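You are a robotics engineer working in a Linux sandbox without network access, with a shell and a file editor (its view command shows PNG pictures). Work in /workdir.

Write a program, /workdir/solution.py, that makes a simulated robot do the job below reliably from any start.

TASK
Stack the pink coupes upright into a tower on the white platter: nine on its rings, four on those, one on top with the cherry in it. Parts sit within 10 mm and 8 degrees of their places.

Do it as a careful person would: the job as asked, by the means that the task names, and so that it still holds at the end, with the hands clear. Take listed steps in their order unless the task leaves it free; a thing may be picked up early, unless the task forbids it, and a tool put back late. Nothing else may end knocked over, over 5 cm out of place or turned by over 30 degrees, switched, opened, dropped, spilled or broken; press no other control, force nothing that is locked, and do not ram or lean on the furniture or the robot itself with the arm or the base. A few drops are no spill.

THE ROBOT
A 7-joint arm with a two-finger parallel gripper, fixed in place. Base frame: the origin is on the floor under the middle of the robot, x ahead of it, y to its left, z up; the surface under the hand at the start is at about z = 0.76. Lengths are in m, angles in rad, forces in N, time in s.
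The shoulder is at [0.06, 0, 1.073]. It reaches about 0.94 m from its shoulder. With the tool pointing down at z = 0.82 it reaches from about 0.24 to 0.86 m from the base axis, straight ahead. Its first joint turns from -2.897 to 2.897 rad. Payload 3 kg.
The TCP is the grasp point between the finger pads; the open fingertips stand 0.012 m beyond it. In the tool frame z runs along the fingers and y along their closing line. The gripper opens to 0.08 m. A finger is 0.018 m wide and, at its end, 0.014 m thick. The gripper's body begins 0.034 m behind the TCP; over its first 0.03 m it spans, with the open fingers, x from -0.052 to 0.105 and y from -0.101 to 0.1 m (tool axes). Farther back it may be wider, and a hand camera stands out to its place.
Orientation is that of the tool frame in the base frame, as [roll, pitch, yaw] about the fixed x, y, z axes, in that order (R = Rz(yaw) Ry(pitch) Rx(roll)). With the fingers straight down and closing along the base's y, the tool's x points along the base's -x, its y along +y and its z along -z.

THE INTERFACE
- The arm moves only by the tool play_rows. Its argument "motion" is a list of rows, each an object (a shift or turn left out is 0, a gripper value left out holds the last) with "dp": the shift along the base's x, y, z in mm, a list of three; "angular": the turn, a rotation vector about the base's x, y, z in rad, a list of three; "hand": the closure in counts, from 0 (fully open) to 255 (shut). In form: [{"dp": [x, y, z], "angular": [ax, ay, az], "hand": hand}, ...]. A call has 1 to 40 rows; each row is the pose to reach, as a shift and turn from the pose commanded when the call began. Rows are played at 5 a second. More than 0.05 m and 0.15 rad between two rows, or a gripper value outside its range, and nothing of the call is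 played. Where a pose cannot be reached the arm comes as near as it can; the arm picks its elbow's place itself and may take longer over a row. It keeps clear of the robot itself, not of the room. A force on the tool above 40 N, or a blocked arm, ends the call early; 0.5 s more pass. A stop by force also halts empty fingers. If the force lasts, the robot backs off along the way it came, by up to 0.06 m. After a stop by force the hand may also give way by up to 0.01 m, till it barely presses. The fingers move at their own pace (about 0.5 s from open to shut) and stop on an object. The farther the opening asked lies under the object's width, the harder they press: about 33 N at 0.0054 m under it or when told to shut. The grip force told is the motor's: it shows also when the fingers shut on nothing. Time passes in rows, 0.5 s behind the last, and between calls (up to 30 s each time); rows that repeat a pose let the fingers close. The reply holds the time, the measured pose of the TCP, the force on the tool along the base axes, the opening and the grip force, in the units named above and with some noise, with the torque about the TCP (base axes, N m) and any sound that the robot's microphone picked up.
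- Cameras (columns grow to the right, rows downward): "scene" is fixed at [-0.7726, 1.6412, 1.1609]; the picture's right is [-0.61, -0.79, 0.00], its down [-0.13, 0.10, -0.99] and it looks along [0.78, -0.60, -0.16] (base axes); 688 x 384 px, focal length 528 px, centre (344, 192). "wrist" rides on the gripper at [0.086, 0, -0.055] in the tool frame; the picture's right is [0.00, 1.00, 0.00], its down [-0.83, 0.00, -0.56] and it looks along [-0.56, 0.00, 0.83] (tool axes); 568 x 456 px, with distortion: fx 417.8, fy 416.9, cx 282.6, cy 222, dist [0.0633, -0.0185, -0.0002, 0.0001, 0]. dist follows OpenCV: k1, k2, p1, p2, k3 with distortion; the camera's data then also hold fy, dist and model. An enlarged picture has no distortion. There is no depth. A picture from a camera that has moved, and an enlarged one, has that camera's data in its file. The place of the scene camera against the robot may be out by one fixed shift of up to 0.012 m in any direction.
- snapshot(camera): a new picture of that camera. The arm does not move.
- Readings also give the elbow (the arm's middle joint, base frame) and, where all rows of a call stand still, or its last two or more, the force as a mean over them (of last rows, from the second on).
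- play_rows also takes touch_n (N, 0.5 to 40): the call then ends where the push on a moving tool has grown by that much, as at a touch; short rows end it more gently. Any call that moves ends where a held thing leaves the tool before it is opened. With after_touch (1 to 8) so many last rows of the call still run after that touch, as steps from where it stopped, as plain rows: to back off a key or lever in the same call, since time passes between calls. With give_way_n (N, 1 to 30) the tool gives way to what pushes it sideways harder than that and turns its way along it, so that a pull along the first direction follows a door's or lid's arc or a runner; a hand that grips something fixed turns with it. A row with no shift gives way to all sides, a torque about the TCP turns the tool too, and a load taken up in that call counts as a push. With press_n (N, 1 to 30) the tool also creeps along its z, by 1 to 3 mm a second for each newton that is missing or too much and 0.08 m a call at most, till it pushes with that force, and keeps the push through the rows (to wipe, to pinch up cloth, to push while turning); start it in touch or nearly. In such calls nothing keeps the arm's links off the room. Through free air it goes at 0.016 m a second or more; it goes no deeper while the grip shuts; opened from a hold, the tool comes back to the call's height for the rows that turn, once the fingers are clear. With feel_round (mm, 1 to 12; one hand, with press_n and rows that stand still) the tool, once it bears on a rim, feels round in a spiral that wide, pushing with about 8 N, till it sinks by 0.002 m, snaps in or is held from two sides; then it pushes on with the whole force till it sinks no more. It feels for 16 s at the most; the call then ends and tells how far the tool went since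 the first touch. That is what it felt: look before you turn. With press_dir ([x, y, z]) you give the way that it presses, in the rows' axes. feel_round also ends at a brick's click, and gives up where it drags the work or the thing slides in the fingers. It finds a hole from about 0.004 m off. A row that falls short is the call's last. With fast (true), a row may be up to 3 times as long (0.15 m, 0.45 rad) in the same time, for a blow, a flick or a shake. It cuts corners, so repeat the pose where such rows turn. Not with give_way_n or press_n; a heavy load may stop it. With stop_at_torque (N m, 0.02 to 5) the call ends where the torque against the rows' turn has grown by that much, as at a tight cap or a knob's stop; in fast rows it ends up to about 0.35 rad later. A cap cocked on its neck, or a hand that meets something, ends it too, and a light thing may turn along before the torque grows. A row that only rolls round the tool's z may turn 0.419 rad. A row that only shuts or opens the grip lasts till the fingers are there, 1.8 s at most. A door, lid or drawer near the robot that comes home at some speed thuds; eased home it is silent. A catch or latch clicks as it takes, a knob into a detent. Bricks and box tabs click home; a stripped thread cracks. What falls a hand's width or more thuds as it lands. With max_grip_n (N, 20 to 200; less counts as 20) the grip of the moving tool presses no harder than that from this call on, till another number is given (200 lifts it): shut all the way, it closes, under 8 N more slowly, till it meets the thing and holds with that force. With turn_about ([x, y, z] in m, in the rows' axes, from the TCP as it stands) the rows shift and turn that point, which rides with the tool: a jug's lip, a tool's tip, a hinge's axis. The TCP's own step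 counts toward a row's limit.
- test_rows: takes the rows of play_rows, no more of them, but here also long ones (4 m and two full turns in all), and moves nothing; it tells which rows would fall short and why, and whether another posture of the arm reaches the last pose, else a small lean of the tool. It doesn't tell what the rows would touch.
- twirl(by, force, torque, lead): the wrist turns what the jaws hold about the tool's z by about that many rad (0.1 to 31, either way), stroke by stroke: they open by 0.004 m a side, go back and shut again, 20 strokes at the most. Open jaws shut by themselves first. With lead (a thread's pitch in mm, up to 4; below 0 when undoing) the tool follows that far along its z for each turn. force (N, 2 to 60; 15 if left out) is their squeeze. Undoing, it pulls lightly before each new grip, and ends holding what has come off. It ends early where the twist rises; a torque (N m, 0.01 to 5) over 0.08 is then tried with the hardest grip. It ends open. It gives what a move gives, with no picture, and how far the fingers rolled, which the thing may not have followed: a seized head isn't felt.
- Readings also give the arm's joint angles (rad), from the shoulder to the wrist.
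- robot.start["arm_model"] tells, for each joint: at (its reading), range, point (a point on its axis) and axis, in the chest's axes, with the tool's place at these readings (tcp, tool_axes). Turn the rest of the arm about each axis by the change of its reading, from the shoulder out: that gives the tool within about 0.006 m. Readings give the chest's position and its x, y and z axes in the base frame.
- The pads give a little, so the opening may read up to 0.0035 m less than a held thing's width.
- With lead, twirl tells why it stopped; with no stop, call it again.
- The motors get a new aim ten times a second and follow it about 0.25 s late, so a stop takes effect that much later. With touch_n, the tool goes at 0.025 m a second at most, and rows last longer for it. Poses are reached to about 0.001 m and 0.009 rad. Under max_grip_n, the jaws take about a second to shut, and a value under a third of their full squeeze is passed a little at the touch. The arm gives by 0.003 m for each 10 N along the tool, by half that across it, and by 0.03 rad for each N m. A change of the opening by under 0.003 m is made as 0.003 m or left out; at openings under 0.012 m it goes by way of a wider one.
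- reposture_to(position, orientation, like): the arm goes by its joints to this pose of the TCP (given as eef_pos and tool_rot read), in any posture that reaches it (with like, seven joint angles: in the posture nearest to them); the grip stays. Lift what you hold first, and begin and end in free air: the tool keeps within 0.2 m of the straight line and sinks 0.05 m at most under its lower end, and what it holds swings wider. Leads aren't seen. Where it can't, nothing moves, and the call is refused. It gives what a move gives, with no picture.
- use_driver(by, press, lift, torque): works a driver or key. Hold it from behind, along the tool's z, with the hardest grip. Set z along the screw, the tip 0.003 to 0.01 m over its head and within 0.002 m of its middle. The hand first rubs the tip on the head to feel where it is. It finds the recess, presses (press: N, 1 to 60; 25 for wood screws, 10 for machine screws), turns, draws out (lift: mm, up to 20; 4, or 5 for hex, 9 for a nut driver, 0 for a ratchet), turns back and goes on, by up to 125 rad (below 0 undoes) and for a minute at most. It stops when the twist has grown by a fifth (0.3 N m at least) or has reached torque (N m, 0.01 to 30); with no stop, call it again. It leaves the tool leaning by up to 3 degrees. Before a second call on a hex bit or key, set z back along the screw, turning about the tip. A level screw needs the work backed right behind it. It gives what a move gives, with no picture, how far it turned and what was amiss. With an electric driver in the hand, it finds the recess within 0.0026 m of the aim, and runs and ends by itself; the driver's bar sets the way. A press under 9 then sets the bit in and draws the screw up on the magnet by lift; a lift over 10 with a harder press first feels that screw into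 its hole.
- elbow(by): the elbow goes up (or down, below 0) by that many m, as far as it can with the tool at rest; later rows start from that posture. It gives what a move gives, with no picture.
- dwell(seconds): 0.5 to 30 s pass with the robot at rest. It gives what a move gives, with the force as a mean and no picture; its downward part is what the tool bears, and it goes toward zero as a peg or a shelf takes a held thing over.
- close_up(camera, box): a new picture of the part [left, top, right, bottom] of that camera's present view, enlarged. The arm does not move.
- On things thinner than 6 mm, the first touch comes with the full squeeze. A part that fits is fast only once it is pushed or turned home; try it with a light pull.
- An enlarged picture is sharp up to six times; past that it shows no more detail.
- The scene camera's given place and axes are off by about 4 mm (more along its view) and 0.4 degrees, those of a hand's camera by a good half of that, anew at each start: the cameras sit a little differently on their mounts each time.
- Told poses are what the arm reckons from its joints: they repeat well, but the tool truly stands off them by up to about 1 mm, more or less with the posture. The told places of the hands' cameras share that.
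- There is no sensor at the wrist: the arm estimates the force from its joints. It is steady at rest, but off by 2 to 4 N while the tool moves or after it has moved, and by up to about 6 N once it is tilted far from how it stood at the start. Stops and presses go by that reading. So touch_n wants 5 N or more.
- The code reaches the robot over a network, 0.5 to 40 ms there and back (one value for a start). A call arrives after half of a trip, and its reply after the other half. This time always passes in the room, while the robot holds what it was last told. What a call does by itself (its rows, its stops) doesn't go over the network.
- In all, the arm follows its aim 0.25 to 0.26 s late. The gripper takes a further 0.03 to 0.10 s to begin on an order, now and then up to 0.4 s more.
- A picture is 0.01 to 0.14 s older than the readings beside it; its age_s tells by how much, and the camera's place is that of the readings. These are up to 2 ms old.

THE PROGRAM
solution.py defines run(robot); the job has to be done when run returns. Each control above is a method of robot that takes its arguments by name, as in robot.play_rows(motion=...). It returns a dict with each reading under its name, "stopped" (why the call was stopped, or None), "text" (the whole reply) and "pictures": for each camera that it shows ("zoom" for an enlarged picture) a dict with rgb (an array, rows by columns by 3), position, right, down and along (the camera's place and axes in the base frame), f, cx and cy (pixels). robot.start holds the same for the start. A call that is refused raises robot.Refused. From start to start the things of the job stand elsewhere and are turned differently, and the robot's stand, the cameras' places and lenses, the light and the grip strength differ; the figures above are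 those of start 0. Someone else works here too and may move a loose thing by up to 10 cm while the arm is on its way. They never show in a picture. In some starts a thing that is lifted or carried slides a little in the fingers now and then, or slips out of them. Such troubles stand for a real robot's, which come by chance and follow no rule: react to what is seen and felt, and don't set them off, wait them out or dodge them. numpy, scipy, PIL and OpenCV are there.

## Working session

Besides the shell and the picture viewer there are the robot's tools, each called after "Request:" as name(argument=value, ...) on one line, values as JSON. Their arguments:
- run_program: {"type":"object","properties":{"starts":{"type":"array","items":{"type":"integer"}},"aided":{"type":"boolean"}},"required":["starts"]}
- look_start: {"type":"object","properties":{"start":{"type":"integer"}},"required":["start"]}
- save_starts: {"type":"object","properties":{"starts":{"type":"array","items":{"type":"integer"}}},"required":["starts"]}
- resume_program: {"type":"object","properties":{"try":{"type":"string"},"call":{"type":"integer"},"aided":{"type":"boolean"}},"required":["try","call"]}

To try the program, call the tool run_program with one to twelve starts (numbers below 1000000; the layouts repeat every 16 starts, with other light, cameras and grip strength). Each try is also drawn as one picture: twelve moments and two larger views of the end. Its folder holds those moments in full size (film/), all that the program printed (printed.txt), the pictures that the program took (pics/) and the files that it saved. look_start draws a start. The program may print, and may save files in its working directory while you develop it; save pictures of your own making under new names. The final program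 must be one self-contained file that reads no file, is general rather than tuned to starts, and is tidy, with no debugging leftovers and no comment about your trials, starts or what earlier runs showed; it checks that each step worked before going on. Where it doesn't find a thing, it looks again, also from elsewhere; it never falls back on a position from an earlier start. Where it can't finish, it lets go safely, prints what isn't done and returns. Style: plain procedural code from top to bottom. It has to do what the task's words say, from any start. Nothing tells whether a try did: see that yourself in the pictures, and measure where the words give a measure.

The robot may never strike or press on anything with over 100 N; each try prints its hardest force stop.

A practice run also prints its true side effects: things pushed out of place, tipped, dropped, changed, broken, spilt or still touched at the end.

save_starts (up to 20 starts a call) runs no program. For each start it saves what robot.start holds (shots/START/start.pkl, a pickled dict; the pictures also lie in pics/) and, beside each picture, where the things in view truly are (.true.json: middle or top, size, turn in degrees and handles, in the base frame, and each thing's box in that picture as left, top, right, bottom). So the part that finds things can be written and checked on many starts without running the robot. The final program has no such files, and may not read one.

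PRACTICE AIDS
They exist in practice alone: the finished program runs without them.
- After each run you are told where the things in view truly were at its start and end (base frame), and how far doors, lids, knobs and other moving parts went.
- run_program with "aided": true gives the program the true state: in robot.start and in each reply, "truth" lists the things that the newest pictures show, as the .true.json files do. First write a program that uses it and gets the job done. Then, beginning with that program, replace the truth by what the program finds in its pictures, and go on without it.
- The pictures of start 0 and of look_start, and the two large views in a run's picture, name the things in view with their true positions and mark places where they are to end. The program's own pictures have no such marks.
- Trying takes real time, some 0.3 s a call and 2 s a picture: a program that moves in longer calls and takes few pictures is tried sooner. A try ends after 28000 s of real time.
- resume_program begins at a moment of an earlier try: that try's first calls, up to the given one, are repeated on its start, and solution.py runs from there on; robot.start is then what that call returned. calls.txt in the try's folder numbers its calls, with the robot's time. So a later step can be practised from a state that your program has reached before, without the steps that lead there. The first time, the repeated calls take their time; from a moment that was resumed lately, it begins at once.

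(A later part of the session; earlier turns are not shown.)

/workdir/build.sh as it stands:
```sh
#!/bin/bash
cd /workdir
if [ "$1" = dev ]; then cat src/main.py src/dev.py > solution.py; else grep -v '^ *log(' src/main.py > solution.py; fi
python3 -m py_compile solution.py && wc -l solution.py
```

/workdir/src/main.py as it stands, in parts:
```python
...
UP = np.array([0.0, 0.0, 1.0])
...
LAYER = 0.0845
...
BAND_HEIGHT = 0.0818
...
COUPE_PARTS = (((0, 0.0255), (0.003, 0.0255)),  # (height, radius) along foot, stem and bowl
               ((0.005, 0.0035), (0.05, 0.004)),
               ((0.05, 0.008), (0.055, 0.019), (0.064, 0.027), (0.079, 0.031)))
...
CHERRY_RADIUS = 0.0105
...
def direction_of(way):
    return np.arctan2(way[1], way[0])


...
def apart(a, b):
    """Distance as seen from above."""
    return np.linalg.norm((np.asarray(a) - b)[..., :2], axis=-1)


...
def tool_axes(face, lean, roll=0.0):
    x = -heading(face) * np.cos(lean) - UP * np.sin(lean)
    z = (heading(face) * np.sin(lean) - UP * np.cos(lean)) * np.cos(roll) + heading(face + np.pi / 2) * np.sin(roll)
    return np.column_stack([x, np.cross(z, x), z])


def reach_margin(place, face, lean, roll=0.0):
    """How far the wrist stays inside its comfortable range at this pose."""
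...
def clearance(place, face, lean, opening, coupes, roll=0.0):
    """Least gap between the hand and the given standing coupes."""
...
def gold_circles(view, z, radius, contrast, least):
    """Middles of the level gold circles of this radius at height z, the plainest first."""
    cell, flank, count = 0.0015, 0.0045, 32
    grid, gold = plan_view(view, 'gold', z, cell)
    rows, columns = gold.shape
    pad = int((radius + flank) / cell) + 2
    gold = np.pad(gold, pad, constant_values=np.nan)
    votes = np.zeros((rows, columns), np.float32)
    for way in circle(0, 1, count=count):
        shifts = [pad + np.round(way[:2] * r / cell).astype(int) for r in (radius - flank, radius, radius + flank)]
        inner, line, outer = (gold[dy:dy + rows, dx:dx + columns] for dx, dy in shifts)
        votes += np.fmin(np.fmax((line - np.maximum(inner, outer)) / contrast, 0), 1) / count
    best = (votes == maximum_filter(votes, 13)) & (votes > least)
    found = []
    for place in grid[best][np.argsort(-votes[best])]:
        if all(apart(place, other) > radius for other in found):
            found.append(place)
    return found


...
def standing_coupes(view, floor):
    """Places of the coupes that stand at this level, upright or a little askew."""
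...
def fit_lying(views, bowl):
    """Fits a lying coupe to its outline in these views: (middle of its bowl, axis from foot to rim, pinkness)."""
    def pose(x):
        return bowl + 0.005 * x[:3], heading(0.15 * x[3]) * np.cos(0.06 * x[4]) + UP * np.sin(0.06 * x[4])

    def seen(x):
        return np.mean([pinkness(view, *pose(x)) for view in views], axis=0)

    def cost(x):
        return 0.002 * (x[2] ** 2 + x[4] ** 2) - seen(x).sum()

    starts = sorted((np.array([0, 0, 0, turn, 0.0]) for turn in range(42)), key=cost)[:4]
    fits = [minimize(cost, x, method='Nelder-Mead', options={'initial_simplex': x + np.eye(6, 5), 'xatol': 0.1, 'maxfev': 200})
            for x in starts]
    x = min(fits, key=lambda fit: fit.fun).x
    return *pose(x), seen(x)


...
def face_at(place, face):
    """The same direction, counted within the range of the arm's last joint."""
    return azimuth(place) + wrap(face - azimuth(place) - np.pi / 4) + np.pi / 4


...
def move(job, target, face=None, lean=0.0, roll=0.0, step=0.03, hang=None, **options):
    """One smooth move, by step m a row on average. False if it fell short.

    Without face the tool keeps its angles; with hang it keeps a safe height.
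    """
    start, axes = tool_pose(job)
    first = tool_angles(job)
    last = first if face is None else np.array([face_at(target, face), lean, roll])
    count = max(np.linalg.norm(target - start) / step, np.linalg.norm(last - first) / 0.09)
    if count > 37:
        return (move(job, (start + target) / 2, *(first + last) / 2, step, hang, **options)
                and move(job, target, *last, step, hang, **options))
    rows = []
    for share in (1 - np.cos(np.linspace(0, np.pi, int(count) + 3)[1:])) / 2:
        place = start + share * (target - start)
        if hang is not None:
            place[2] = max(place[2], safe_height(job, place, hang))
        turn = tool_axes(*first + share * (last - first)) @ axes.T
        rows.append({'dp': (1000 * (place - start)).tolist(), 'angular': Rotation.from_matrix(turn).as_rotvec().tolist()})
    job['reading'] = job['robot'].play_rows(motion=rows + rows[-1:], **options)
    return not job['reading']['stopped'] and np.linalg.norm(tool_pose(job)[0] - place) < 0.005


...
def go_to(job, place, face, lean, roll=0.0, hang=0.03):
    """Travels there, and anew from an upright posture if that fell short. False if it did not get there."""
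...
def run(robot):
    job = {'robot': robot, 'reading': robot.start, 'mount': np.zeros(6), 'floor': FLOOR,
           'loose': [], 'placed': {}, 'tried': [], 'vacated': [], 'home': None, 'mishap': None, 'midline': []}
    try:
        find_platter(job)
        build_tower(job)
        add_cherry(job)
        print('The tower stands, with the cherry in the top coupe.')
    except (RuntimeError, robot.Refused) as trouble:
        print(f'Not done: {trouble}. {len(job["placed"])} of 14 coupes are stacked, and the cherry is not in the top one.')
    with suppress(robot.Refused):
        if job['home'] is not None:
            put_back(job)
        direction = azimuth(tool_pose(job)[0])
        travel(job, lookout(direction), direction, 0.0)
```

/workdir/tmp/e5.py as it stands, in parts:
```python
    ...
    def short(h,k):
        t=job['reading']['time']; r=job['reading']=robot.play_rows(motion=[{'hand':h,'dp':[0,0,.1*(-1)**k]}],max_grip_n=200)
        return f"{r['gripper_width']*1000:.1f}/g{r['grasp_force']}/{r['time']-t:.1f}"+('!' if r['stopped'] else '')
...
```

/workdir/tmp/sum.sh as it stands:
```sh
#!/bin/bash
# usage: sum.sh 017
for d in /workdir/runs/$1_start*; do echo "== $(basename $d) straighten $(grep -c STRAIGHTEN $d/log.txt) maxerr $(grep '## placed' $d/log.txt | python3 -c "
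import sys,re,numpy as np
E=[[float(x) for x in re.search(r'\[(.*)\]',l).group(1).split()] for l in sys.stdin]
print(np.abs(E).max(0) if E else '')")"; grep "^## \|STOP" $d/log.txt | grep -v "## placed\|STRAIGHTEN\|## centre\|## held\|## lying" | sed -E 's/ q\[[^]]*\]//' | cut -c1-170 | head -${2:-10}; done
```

```bash
cd /workdir && tmp/sum.sh 028 12; for s in 115 121; do ls runs/028_start$s/pics | tail -3; done
```

```text
== 028_start112 straighten 0 maxerr [1.159 1.537 0.839]
18 feel_floor<find_platter t35.5 p[0.4318, 0.55, 0.7772] F[0.7, 0.2, 0.2] w0.02 g0.1 STOP stopped in row 17: the force on the tool changed by as much as was asked; the co
## felt -1.3794 0.7652
60 travel<go_to<place_coupe t107.5 p[0.5935, 0.1768, 0.9196] F[0.6, 3.1, -1.8] w0.0385 g0.1 STOP stopped in row 6: the held thing left the tool; the commanded pose is now
## LOST
## cherry face 0.0 0.02
## in coupe 0.5398122 0.8307805
== 028_start113 straighten 1 maxerr [2.19  1.674 0.74 ]
18 feel_floor<find_platter t32.6 p[0.5639, 0.1239, 0.7773] F[1.1, 1.9, -0.2] w0.02 g0.1 STOP stopped in row 16: the force on the tool changed by as much as was asked; the
## felt -1.3207 0.7653
## cherry face -90.0 0.0129
## in coupe 0.67380255 0.62582856
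== 028_start114 straighten 0 maxerr [1.194 1.651 0.677]
20 feel_floor<find_platter t37.4 p[0.4244, 0.541, 0.7775] F[-1.3, 0.8, 0.3] w0.0202 g0.1 STOP stopped in row 15: the force on the tool changed by as much as was asked; th
## felt 0.495 0.7655
179 place_coupe<carry_coupe<stack_coupe t305.3 p[0.4742, 0.4992, 0.8414] F[-0.7, 0.8, 1.2] w0.0603 g17.5 STOP stopped in row 10: the force on the tool changed by as much 
282 travel<go_to<place_coupe t468.5 p[0.1212, 0.7525, 0.9113] F[-0.8, -0.1, 1.0] w0.0398 g0.0 STOP stopped in row 6: the held thing left the tool; the commanded pose is n
## LOST
## cherry face 15.0 0.0192
## in coupe 0.52654606 0.80425775
== 028_start115 straighten 0 maxerr [0.666 2.271 1.066]
18 feel_floor<find_platter t35.8 p[0.5096, 0.5626, 0.7774] F[-0.8, 0.7, 0.7] w0.0202 g0.1 STOP stopped in row 16: the force on the tool changed by as much as was asked; t
## felt 0.9258 0.7654
## cherry face 0.0 0.02
## in coupe 0.59115285 0.89328414
== 028_start116 straighten 0 maxerr [1.957 0.864 0.582]
18 feel_floor<find_platter t33.4 p[0.5587, -0.3023, 0.7774] F[0.8, -0.8, 3.6] w0.02 g0.0 STOP stopped in row 16: the force on the tool changed by as much as was asked; th
## felt 0.9589 0.7654
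## cherry face 0.0 0.02
## in coupe 0.5987511 0.8959016
== 028_start117 straighten 0 maxerr [1.136 2.352 0.543]
20 feel_floor<find_platter t38.1 p[0.3687, 0.5521, 0.7769] F[-1.2, 0.6, 0.2] w0.0201 g0.0 STOP stopped in row 16: the force on the tool changed by as much as was asked; t
## felt -0.1717 0.7649
## cherry face 0.0 0.02
## in coupe 0.530829 0.9963906
== 028_start118 straighten 0 maxerr [1.576 1.098 0.34 ]
18 feel_floor<find_platter t37.0 p[0.34, 0.4511, 0.7774] F[-1.2, 0.1, 0.2] w0.0201 g0.0 STOP stopped in row 16: the force on the tool changed by as much as was asked; the
## felt 0.1587 0.7654
## cherry face -75.0 0.0172
## in coupe 0.55772156 0.9632046
== 028_start119 straighten 1 maxerr [1.13  1.739 0.713]
18 feel_floor<find_platter t34.1 p[0.3707, 0.4958, 0.7772] F[-0.8, -4.1, 11.4] w0.02 g0.1 STOP stopped in row 16: the force on the tool changed by as much as was asked; t
## felt 0.7299 0.7652
## cherry face 0.0 0.02
## in coupe 0.5202435 0.92729783
== 028_start120 straighten 1 maxerr [2.043 1.839 0.287]
24 feel_floor<find_platter t42.4 p[0.3238, 0.4386, 0.7775] F[1.1, -0.7, 2.7] w0.0201 g0.0 STOP stopped in row 17: the force on the tool changed by as much as was asked; t
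## felt -0.8405 0.7655
## cherry face 90.0 0.0146
## in coupe 0.52628565 0.66363835
== 028_start121 straighten 0 maxerr [1.058 2.304 0.597]
18 feel_floor<find_platter t34.0 p[0.5166, 0.5597, 0.7775] F[-0.2, 1.6, -0.8] w0.0201 g0.0 STOP stopped in row 15: the force on the tool changed by as much as was asked; 
## felt 0.7942 0.7655
## cherry face 0.0 0.02
## in coupe 0.5576107 1.0263855
== 028_start122 straighten 1 maxerr [1.775 3.489 0.987]
18 feel_floor<find_platter t33.4 p[0.3588, 0.4985, 0.777] F[-0.1, 0.2, 1.2] w0.0199 g0.1 STOP stopped in row 17: the force on the tool changed by as much as was asked; th
## felt -1.8442 0.765
## cherry face 0.0 0.02
## in coupe 0.5333836 0.82124096
== 028_start123 straighten 0 maxerr [1.034 2.116 0.588]
18 feel_floor<find_platter t35.4 p[0.328, 0.5871, 0.7769] F[0.6, -0.6, 0.6] w0.0203 g0.1 STOP stopped in row 16: the force on the tool changed by as much as was asked; th
## felt 0.2481 0.7649
## cherry face 0.0 0.02
## in coupe 0.49247113 0.682834
402_wrist.png
412_wrist.json
412_wrist.png
400_wrist.png
409_wrist.json
409_wrist.png
```

```bash
cd /workdir && python3 -c "
from PIL import Image
a=Image.open('runs/028_start115/pics/412_wrist.png').convert('RGB');b=Image.open('runs/028_start121/pics/409_wrist.png').convert('RGB')
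c=Image.new('RGB',(a.width*2,a.height));c.paste(a,(0,0));c.paste(b,(a.width,0));c.save('tmp/a.png')"
```

```text
(no output)
```

View /workdir/tmp/a.png

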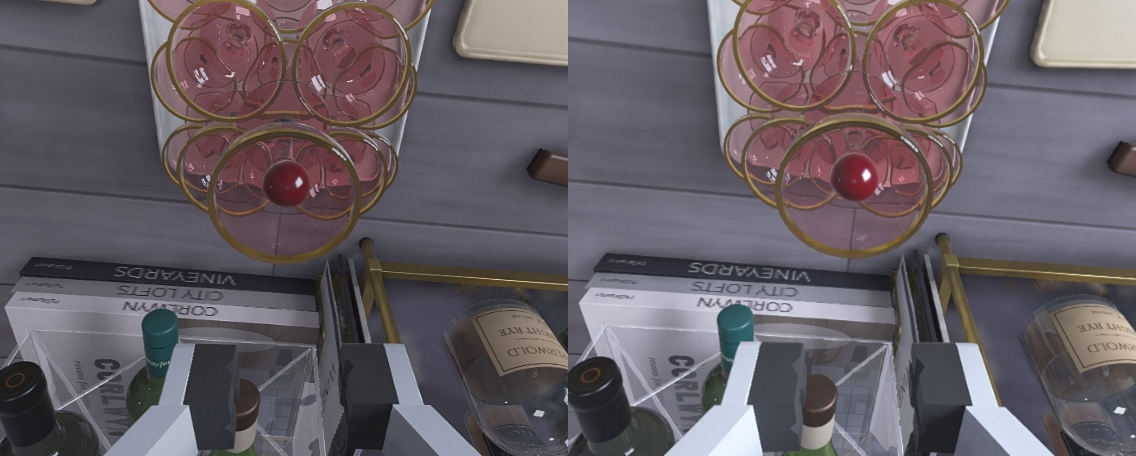

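View /workdir/runs/028_start115/film.png

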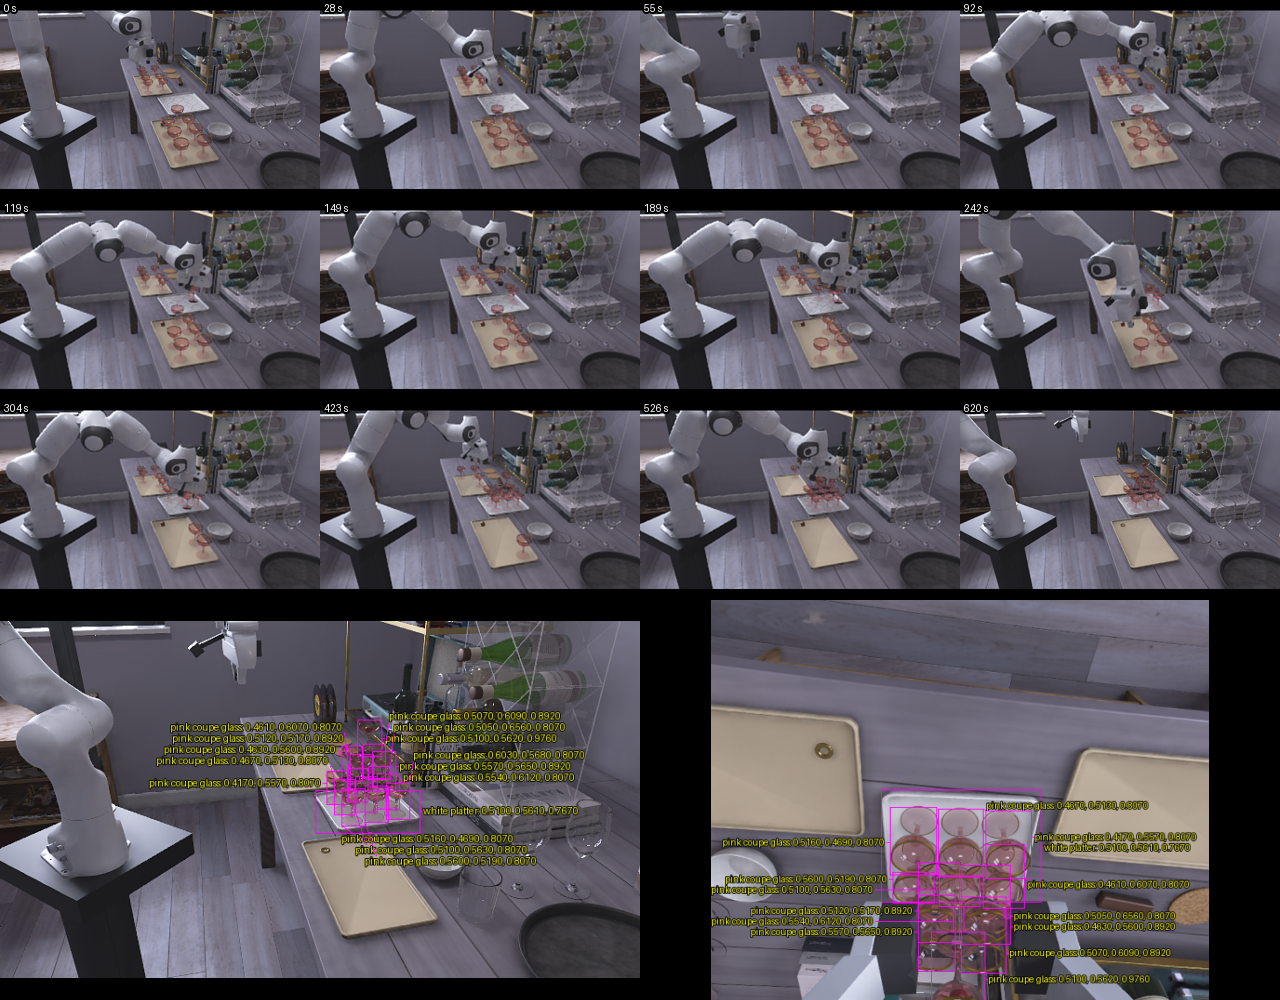

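```bash
cd /workdir && cat runs/028_start*/log.txt runs/024_start*/log.txt | grep '## held' | python3 -c "
import sys,re,numpy as np
R=[]
for l in sys.stdin:
    a=re.findall(r'\[([^\]]*)\]',l); R.append([float(x) for x in (a[0]+' '+a[1]).split()]+[float(l.split()[-1])])
R=np.array(R); np.set_printoptions(precision=2,suppress=True)
print(len(R)); print('abs pct 50,95,99,100'); print(np.percentile(np.abs(R),[50,95,99,100],axis=0)); print('share min',np.sort(R[:,-1])[:8])
"; ./build.sh; python3 -m pyflakes solution.py 2>&1 | head; awk 'length>125{print FILENAME": "FNR": "length}' solution.py; grep -n "log" solution.py
```

```text
670
abs pct 50,95,99,100
[[0.33 0.52 0.4  0.28 0.2  0.05 0.53]
 [1.25 1.3  1.06 0.89 0.67 0.17 0.61]
 [1.5  1.66 1.47 1.44 0.91 0.25 0.76]
 [2.12 1.95 1.61 1.76 1.48 0.3  0.94]]
share min [0.42 0.43 0.43 0.43 0.43 0.43 0.43 0.43]
1114 solution.py
python3.13: No module named pyflakes
solution.py: 295: 130
solution.py: 319: 127
solution.py: 582: 134
solution.py: 605: 138
solution.py: 732: 131
solution.py: 747: 128
solution.py: 892: 128
solution.py: 945: 133
solution.py: 994: 131
solution.py: 998: 133
solution.py: 1054: 132
126:            'gold': np.log(rgb[..., 1] / rgb[..., 2]),
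127:            'red': np.log(rgb[..., 0] * rgb[..., 2] / rgb[..., 1] ** 2)}
257:        return np.append(np.sign(off) * scale * np.sqrt(np.log1p((off / scale) ** 2)), trust * x)
367:        mask = cv2.morphologyEx((view['red'] > level).astype(np.uint8), cv2.MORPH_OPEN, np.ones((3, 3), np.uint8))
392:    edge = cv2.morphologyEx(edge, cv2.MORPH_OPEN, np.ones((7, 7), np.uint8))
```

```bash
cd /workdir && awk 'length>120{print FNR": "$0}' src/main.py | grep -v ': *log('; cat > tmp/unused.py <<'E'
import ast,sys
src=open('solution.py').read(); t=ast.parse(src)
loads={n.id for n in ast.walk(t) if isinstance(n,ast.Name) and isinstance(n.ctx,ast.Load)}
for n in t.body:
    if isinstance(n,ast.FunctionDef) and n.name not in loads: print('unused fn',n.name)
    if isinstance(n,ast.Assign):
        for x in n.targets:
            if x.id not in loads: print('unused const',x.id)
    if isinstance(n,(ast.Import,ast.ImportFrom)):
        for a in n.names:
            if (a.asname or a.name) not in loads: print('unused import',a.name)
    if isinstance(n,ast.FunctionDef):
        l={x.id for x in ast.walk(n) if isinstance(x,ast.Name) and isinstance(x.ctx,ast.Load)}
        s={x.id for x in ast.walk(n) if isinstance(x,ast.Name) and isinstance(x.ctx,ast.Store)}|{a.arg for a in ast.walk(n) if isinstance(a,ast.arg)}
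        if s-l-{'_'}: print('unused local',n.name,s-l-{'_'})
import builtins
defs={n.name for n in ast.walk(t) if isinstance(n,ast.FunctionDef)}|{x.id for x in ast.walk(t) if isinstance(x,ast.Name) and isinstance(x.ctx,ast.Store)}|{a.arg for a in ast.walk(t) if isinstance(a,ast.arg)}|{(a.asname or a.name) for n in ast.walk(t) if isinstance(n,(ast.Import,ast.ImportFrom)) for a in n.names}|{h.name for h in ast.walk(t) if isinstance(h,ast.ExceptHandler)}
print('undefined',loads-defs-set(dir(builtins)))
E
python3 tmp/unused.py
```

```text
295:     parts = [np.vstack([bowl + (height - BOWL_HEIGHT) * axis + radius * unit for height, radius in part]) for part in COUPE_PARTS]
319:     fits = [minimize(cost, x, method='Nelder-Mead', options={'initial_simplex': x + np.eye(6, 5), 'xatol': 0.1, 'maxfev': 200})
359:         x = least_squares(lambda x: np.append(np.arcsinh(errors(x)), (x - guess) / doubt), x, x_scale=0.001, max_nfev=8).x
380:             if roundness > 0.6 and 0.65 < x[2] / CHERRY_RADIUS < 1.25 and all(apart(x, place) > 0.01 for _, place in found):
413:     return np.array([face_at(place, direction_of(-axes[:, 0])), -np.arcsin(axes[2, 0]), np.arctan2(axes[2, 1], -axes[2, 2])])
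442:         rows.append({'dp': (1000 * (place - start)).tolist(), 'angular': Rotation.from_matrix(turn).as_rotvec().tolist()})
548:         spots += [platter[:3] + TOWER_PITCH * (i * u + j * v) + (BAND_HEIGHT + layer * LAYER) * UP for i, j in far_first]
584:     for _, place in sorted(patches, key=lambda patch: -sum(contrast for contrast, other in patches if apart(other, patch[1]) < 0.02)):
607:     for radius, turns in ((0.36, (0.3, 0.65, -0.3, -0.65)), (0.54, (-1.0, -0.5, 0, 0.5, 1.0)), (0.28, (1.3, 0.8, 0.2, -0.2, -0.8, -1.3))):
669:     """Lowers what is held to this pose till it touches, and lets go. False, with the grip kept, if it did not get there."""
735:         lines = [(circle(coupe, BAND_RADIUS), 0.004) for coupe in job['placed'].values() if abs(spot[2] - LAYER - coupe[2]) < 0.01]
736:     matches = [np.sum(np.abs(misfit(view, curve, trace(view, curve, width, 0.003, 0.04))) < 3) for curve, width in lines]
750:     if not (move(job, at_height(place, high), face, lean) and move(job, place + 0.032 * UP, face, lean, step=0.006, touch_n=7)):
805:         for guess in [spot] + [place for place in standing_coupes(view, spot[2] - BAND_HEIGHT) if apart(place, spot) < 0.04]:
874:     """(face, lean, roll) of a grip on this stem that has room and is within reach, or None. Each attempt prefers another."""
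887:     """Takes a lying coupe by its stem and lays it on the roomiest bed: (place of bowl, direction of rim). False if not."""
901:     if not go_to(job, stem - 0.064 * fingers, *angles) or not move(job, stem - 0.004 * fingers, *angles, step=0.004, touch_n=7):
956:     aside = next((turn for turn in np.radians([60, 45, 30]) if reach_margin(tray + 0.11 * UP, azimuth(tray) + turn, SLANT) > 0), 0.3)
1005:     for radius, turn in [(0.3, turn) for turn in (-0.4, 0.4, 0.8, 0, -0.8)] + [(0.48, turn) for turn in np.arange(-1.2, 1.3, 0.4)]:
1009:                 if reach_margin(place, face, 0.0) < -0.02 or clearance(place, face, 0.0, 0.08, list(job['placed'].values())) < 0.005:
1067:     if not (move(job, place + 0.05 * UP, face, 0.0, step=0.01) and move(job, place + 0.017 * UP, face, 0.0, step=0.004, touch_n=7)):
1125:         print(f'Not done: {trouble}. {len(job["placed"])} of 14 coupes are stacked, and the cherry is not in the top one.')
unused fn run
undefined set()
```

```bash
cd /workdir && cat > tmp/tidy.py <<'E'
p='src/main.py'; s=open(p).read()
def rep(a,b):
    global s
    assert s.count(a)==1,(s.count(a),a)
    s=s.replace(a,b)
rep("radius * unit for height, radius in part]) for part in COUPE_PARTS]","radius * unit for height, radius in part])\n             for part in COUPE_PARTS]")
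rep("""method='Nelder-Mead', options={'initial_simplex': x + np.eye(6, 5), 'xatol': 0.1, 'maxfev': 200})
            for x in starts]""","""method='Nelder-Mead',
                     options={'initial_simplex': x + np.eye(6, 5), 'xatol': 0.1, 'maxfev': 200}) for x in guesses]""")
rep("    starts = sorted((np.array([0, 0, 0, turn, 0.0])","    guesses = sorted((np.array([0, 0, 0, turn, 0.0])")
rep("(x - guess) / doubt), x, x_scale=0.001, max_nfev=8).x","(x - guess) / doubt),\n                          x, x_scale=0.001, max_nfev=8).x")
rep("""            if roundness > 0.6 and 0.65 < x[2] / CHERRY_RADIUS < 1.25 and all(apart(x, place) > 0.01 for _, place in found):""",
"""            is_new = all(apart(x, place) > 0.01 for _, place in found)
            if is_new and roundness > 0.6 and 0.65 < x[2] / CHERRY_RADIUS < 1.25:""")
rep("""    return np.array([face_at(place, direction_of(-axes[:, 0])), -np.arcsin""","""    face = face_at(place, direction_of(-axes[:, 0]))
    return np.array([face, -np.arcsin""")
rep("""        turn = tool_axes(*first + share * (last - first)) @ axes.T
        rows.append({'dp': (1000 * (place - start)).tolist(), 'angular': Rotation.from_matrix(turn).as_rotvec().tolist()})""",
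"""        turn = Rotation.from_matrix(tool_axes(*first + share * (last - first)) @ axes.T)
        rows.append({'dp': (1000 * (place - start)).tolist(), 'angular': turn.as_rotvec().tolist()})""")
rep("(BAND_HEIGHT + layer * LAYER) * UP for i, j in far_first]","(BAND_HEIGHT + layer * LAYER) * UP\n                  for i, j in far_first]")
rep("""    found = []
    for _, place in sorted(patches, key=lambda patch: -sum(contrast for contrast, other in patches if apart(other, patch[1]) < 0.02)):""",
"""    support = [sum(contrast for contrast, other in patches if apart(other, place) < 0.02) for _, place in patches]
    found = []
    for _, (_, place) in sorted(zip(support, patches), key=lambda item: -item[0]):""")
rep("""(0.54, (-1.0, -0.5, 0, 0.5, 1.0)), (0.28, (1.3""","""(0.54, (-1.0, -0.5, 0, 0.5, 1.0)),
                          (0.28, (1.3""")
rep('''till it touches, and lets go. False, with the grip kept, if it did not get there."""''','''till it touches, and lets go. False, still holding, if it fell short."""''')
rep("for coupe in job['placed'].values() if abs(spot[2] - LAYER - coupe[2]) < 0.01]","for coupe in job['placed'].values()\n                 if abs(spot[2] - LAYER - coupe[2]) < 0.01]")
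rep("width, 0.003, 0.04))) < 3) for curve, width in lines]","width, 0.003, 0.04))) < 3)\n               for curve, width in lines]")
rep("face, lean) and move(job, place + 0.032 * UP","face, lean)\n            and move(job, place + 0.032 * UP")
rep("""        for guess in [spot] + [place for place in standing_coupes(view, spot[2] - BAND_HEIGHT) if apart(place, spot) < 0.04]:""",
"""        near = [place for place in standing_coupes(view, spot[2] - BAND_HEIGHT) if apart(place, spot) < 0.04]
        for guess in [spot] + near:""")
rep('''of a grip on this stem that has room and is within reach, or None. Each attempt prefers another."""''','''of a grip on this stem that has room and reach, or None. Each attempt prefers another."""''')
rep('''lays it on the roomiest bed: (place of bowl, direction of rim). False if not."""''','''lays it on the roomiest bed. False if that did not come about.

    A bed is (place of the bowl, direction of the rim).
    """''')
rep("""    if not go_to(job, stem - 0.064 * fingers, *angles) or not move(job, stem - 0.004 * fingers, *angles, step=0.004, touch_n=7):""",
"""    if not (go_to(job, stem - 0.064 * fingers, *angles)
            and move(job, stem - 0.004 * fingers, *angles, step=0.004, touch_n=7)):""")
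rep("for turn in np.radians([60, 45, 30]) if reach_margin(","for turn in np.radians([60, 45, 30])\n                  if reach_margin(")
rep("""    for radius, turn in [(0.3, turn) for turn in (-0.4, 0.4, 0.8, 0, -0.8)] + [(0.48, turn) for turn in np.arange(-1.2, 1.3, 0.4)]:""",
"""    for radius, turn in [*product([0.3], (-0.4, 0.4, 0.8, 0, -0.8)), *product([0.48], np.arange(-1.2, 1.3, 0.4))]:""")
rep("""                if reach_margin(place, face, 0.0) < -0.02 or clearance(place, face, 0.0, 0.08, list(job['placed'].values())) < 0.005:""",
"""                gap = clearance(place, face, 0.0, 0.08, list(job['placed'].values()))
                if reach_margin(place, face, 0.0) < -0.02 or gap < 0.005:""")
rep("step=0.01) and move(job, place + 0.017 * UP","step=0.01)\n            and move(job, place + 0.017 * UP")
rep("""    except (RuntimeError, robot.Refused) as trouble:
        print(f'Not done: {trouble}. {len(job["placed"])} of 14 coupes are stacked, and the cherry is not in the top one.')""",
"""    except (RuntimeError, ValueError, robot.Refused) as trouble:
        print(f'Not done: {trouble}. {len(job["placed"])} of 14 coupes are stacked; the cherry is not in the top one.')""")
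open(p,'w').write(s)
E
python3 tmp/tidy.py && ./build.sh && python3 tmp/unused.py && awk 'length>120{print FNR": "$0}' solution.py; diff src/main_v6.py src/main.py | grep '^>' ; grep -n '#' solution.py | grep -v -- '-----'; grep -n "open(\|pickle\|truth\|import os" solution.py
```

```text
1132 solution.py
unused fn run
undefined set()
>     parts = [np.vstack([bowl + (height - BOWL_HEIGHT) * axis + radius * unit for height, radius in part])
>              for part in COUPE_PARTS]
>     guesses = sorted((np.array([0, 0, 0, turn, 0.0]) for turn in range(42)), key=cost)[:4]
>     fits = [minimize(cost, x, method='Nelder-Mead',
>                      options={'initial_simplex': x + np.eye(6, 5), 'xatol': 0.1, 'maxfev': 200}) for x in guesses]
>         x = least_squares(lambda x: np.append(np.arcsinh(errors(x)), (x - guess) / doubt),
>                           x, x_scale=0.001, max_nfev=8).x
>             is_new = all(apart(x, place) > 0.01 for _, place in found)
>             if is_new and roundness > 0.6 and 0.65 < x[2] / CHERRY_RADIUS < 1.25:
>     face = face_at(place, direction_of(-axes[:, 0]))
>     return np.array([face, -np.arcsin(axes[2, 0]), np.arctan2(axes[2, 1], -axes[2, 2])])
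>         turn = Rotation.from_matrix(tool_axes(*first + share * (last - first)) @ axes.T)
>         rows.append({'dp': (1000 * (place - start)).tolist(), 'angular': turn.as_rotvec().tolist()})
>         spots += [platter[:3] + TOWER_PITCH * (i * u + j * v) + (BAND_HEIGHT + layer * LAYER) * UP
>                   for i, j in far_first]
>     support = [sum(contrast for contrast, other in patches if apart(other, place) < 0.02) for _, place in patches]
>     for _, (_, place) in sorted(zip(support, patches), key=lambda item: -item[0]):
>     for radius, turns in ((0.36, (0.3, 0.65, -0.3, -0.65)), (0.54, (-1.0, -0.5, 0, 0.5, 1.0)),
>                           (0.28, (1.3, 0.8, 0.2, -0.2, -0.8, -1.3))):
>     """Lowers what is held to this pose till it touches, and lets go. False, still holding, if it fell short."""
>         lines = [(circle(coupe, BAND_RADIUS), 0.004) for coupe in job['placed'].values()
>                  if abs(spot[2] - LAYER - coupe[2]) < 0.01]
>     matches = [np.sum(np.abs(misfit(view, curve, trace(view, curve, width, 0.003, 0.04))) < 3)
>                for curve, width in lines]
>     if not (move(job, at_height(place, high), face, lean)
>             and move(job, place + 0.032 * UP, face, lean, step=0.006, touch_n=7)):
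>         near = [place for place in standing_coupes(view, spot[2] - BAND_HEIGHT) if apart(place, spot) < 0.04]
>         for guess in [spot] + near:
>     """(face, lean, roll) of a grip on this stem that has room and reach, or None. Each attempt prefers another."""
>     """Takes a lying coupe by its stem and lays it on the roomiest bed. False if that did not come about.
> 
>     A bed is (place of the bowl, direction of the rim).
>     """
>     if not (go_to(job, stem - 0.064 * fingers, *angles)
>             and move(job, stem - 0.004 * fingers, *angles, step=0.004, touch_n=7)):
>     aside = next((turn for turn in np.radians([60, 45, 30])
>                   if reach_margin(tray + 0.11 * UP, azimuth(tray) + turn, SLANT) > 0), 0.3)
>     for radius, turn in [*product([0.3], (-0.4, 0.4, 0.8, 0, -0.8)), *product([0.48], np.arange(-1.2, 1.3, 0.4))]:
>                 gap = clearance(place, face, 0.0, 0.08, list(job['placed'].values()))
>                 if reach_margin(place, face, 0.0) < -0.02 or gap < 0.005:
>     if not (move(job, place + 0.05 * UP, face, 0.0, step=0.01)
>             and move(job, place + 0.017 * UP, face, 0.0, step=0.004, touch_n=7)):
>     except (RuntimeError, ValueError, robot.Refused) as trouble:
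>         print(f'Not done: {trouble}. {len(job["placed"])} of 14 coupes are stacked; the cherry is not in the top one.')
18:WRIST_RANGE = (0.235, 0.692)  # comfortable distances of the wrist from the shoulder
19:SWING = 1.9  # how far the arm turns freely to either side
21:FLOOR = 0.765  # inside of the trays and of the platter
24:TOWER_PITCH = 0.066  # leaves 4 mm between the bowls
27:BAND_RADIUS = 0.0300  # a coupe's place is the middle of its gold band
30:BOWL_HEIGHT = 0.068  # of its middle
32:COUPE_PARTS = (((0, 0.0255), (0.003, 0.0255)),  # (height, radius) along foot, stem and bowl
38:GRIP_DEPTH = 0.006  # of the TCP under the band
41:CHERRY_OPENING = 0.0202  # a little under its width: the pads hold it with 1 or 2 N
43:CHERRY_DEPTH = 0.0075  # of its middle under the TCP
45:SLANT = np.pi / 4  # of the fingers against a coupe that is being stood up
698:        return None  # one that stands askew needs room, so its neighbours go first
787:        # Its foot rests on an edge, from which it leans away: it is first stood clear of that.
959:    # The wrist has more play to the side than outwards, so the hand slants as far sideways as its reach allows.
1099:    # The fingers cannot open inside the bowl, so their tips stay just over the rim.
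```

```bash
cd /workdir && ./build.sh && cp solution.py src/final_v7.py && cp src/main.py src/main_v7.py && md5sum solution.py
```

```text
1132 solution.py
a9457f9e2097ca9553d88dc6f264d76e  solution.py
```

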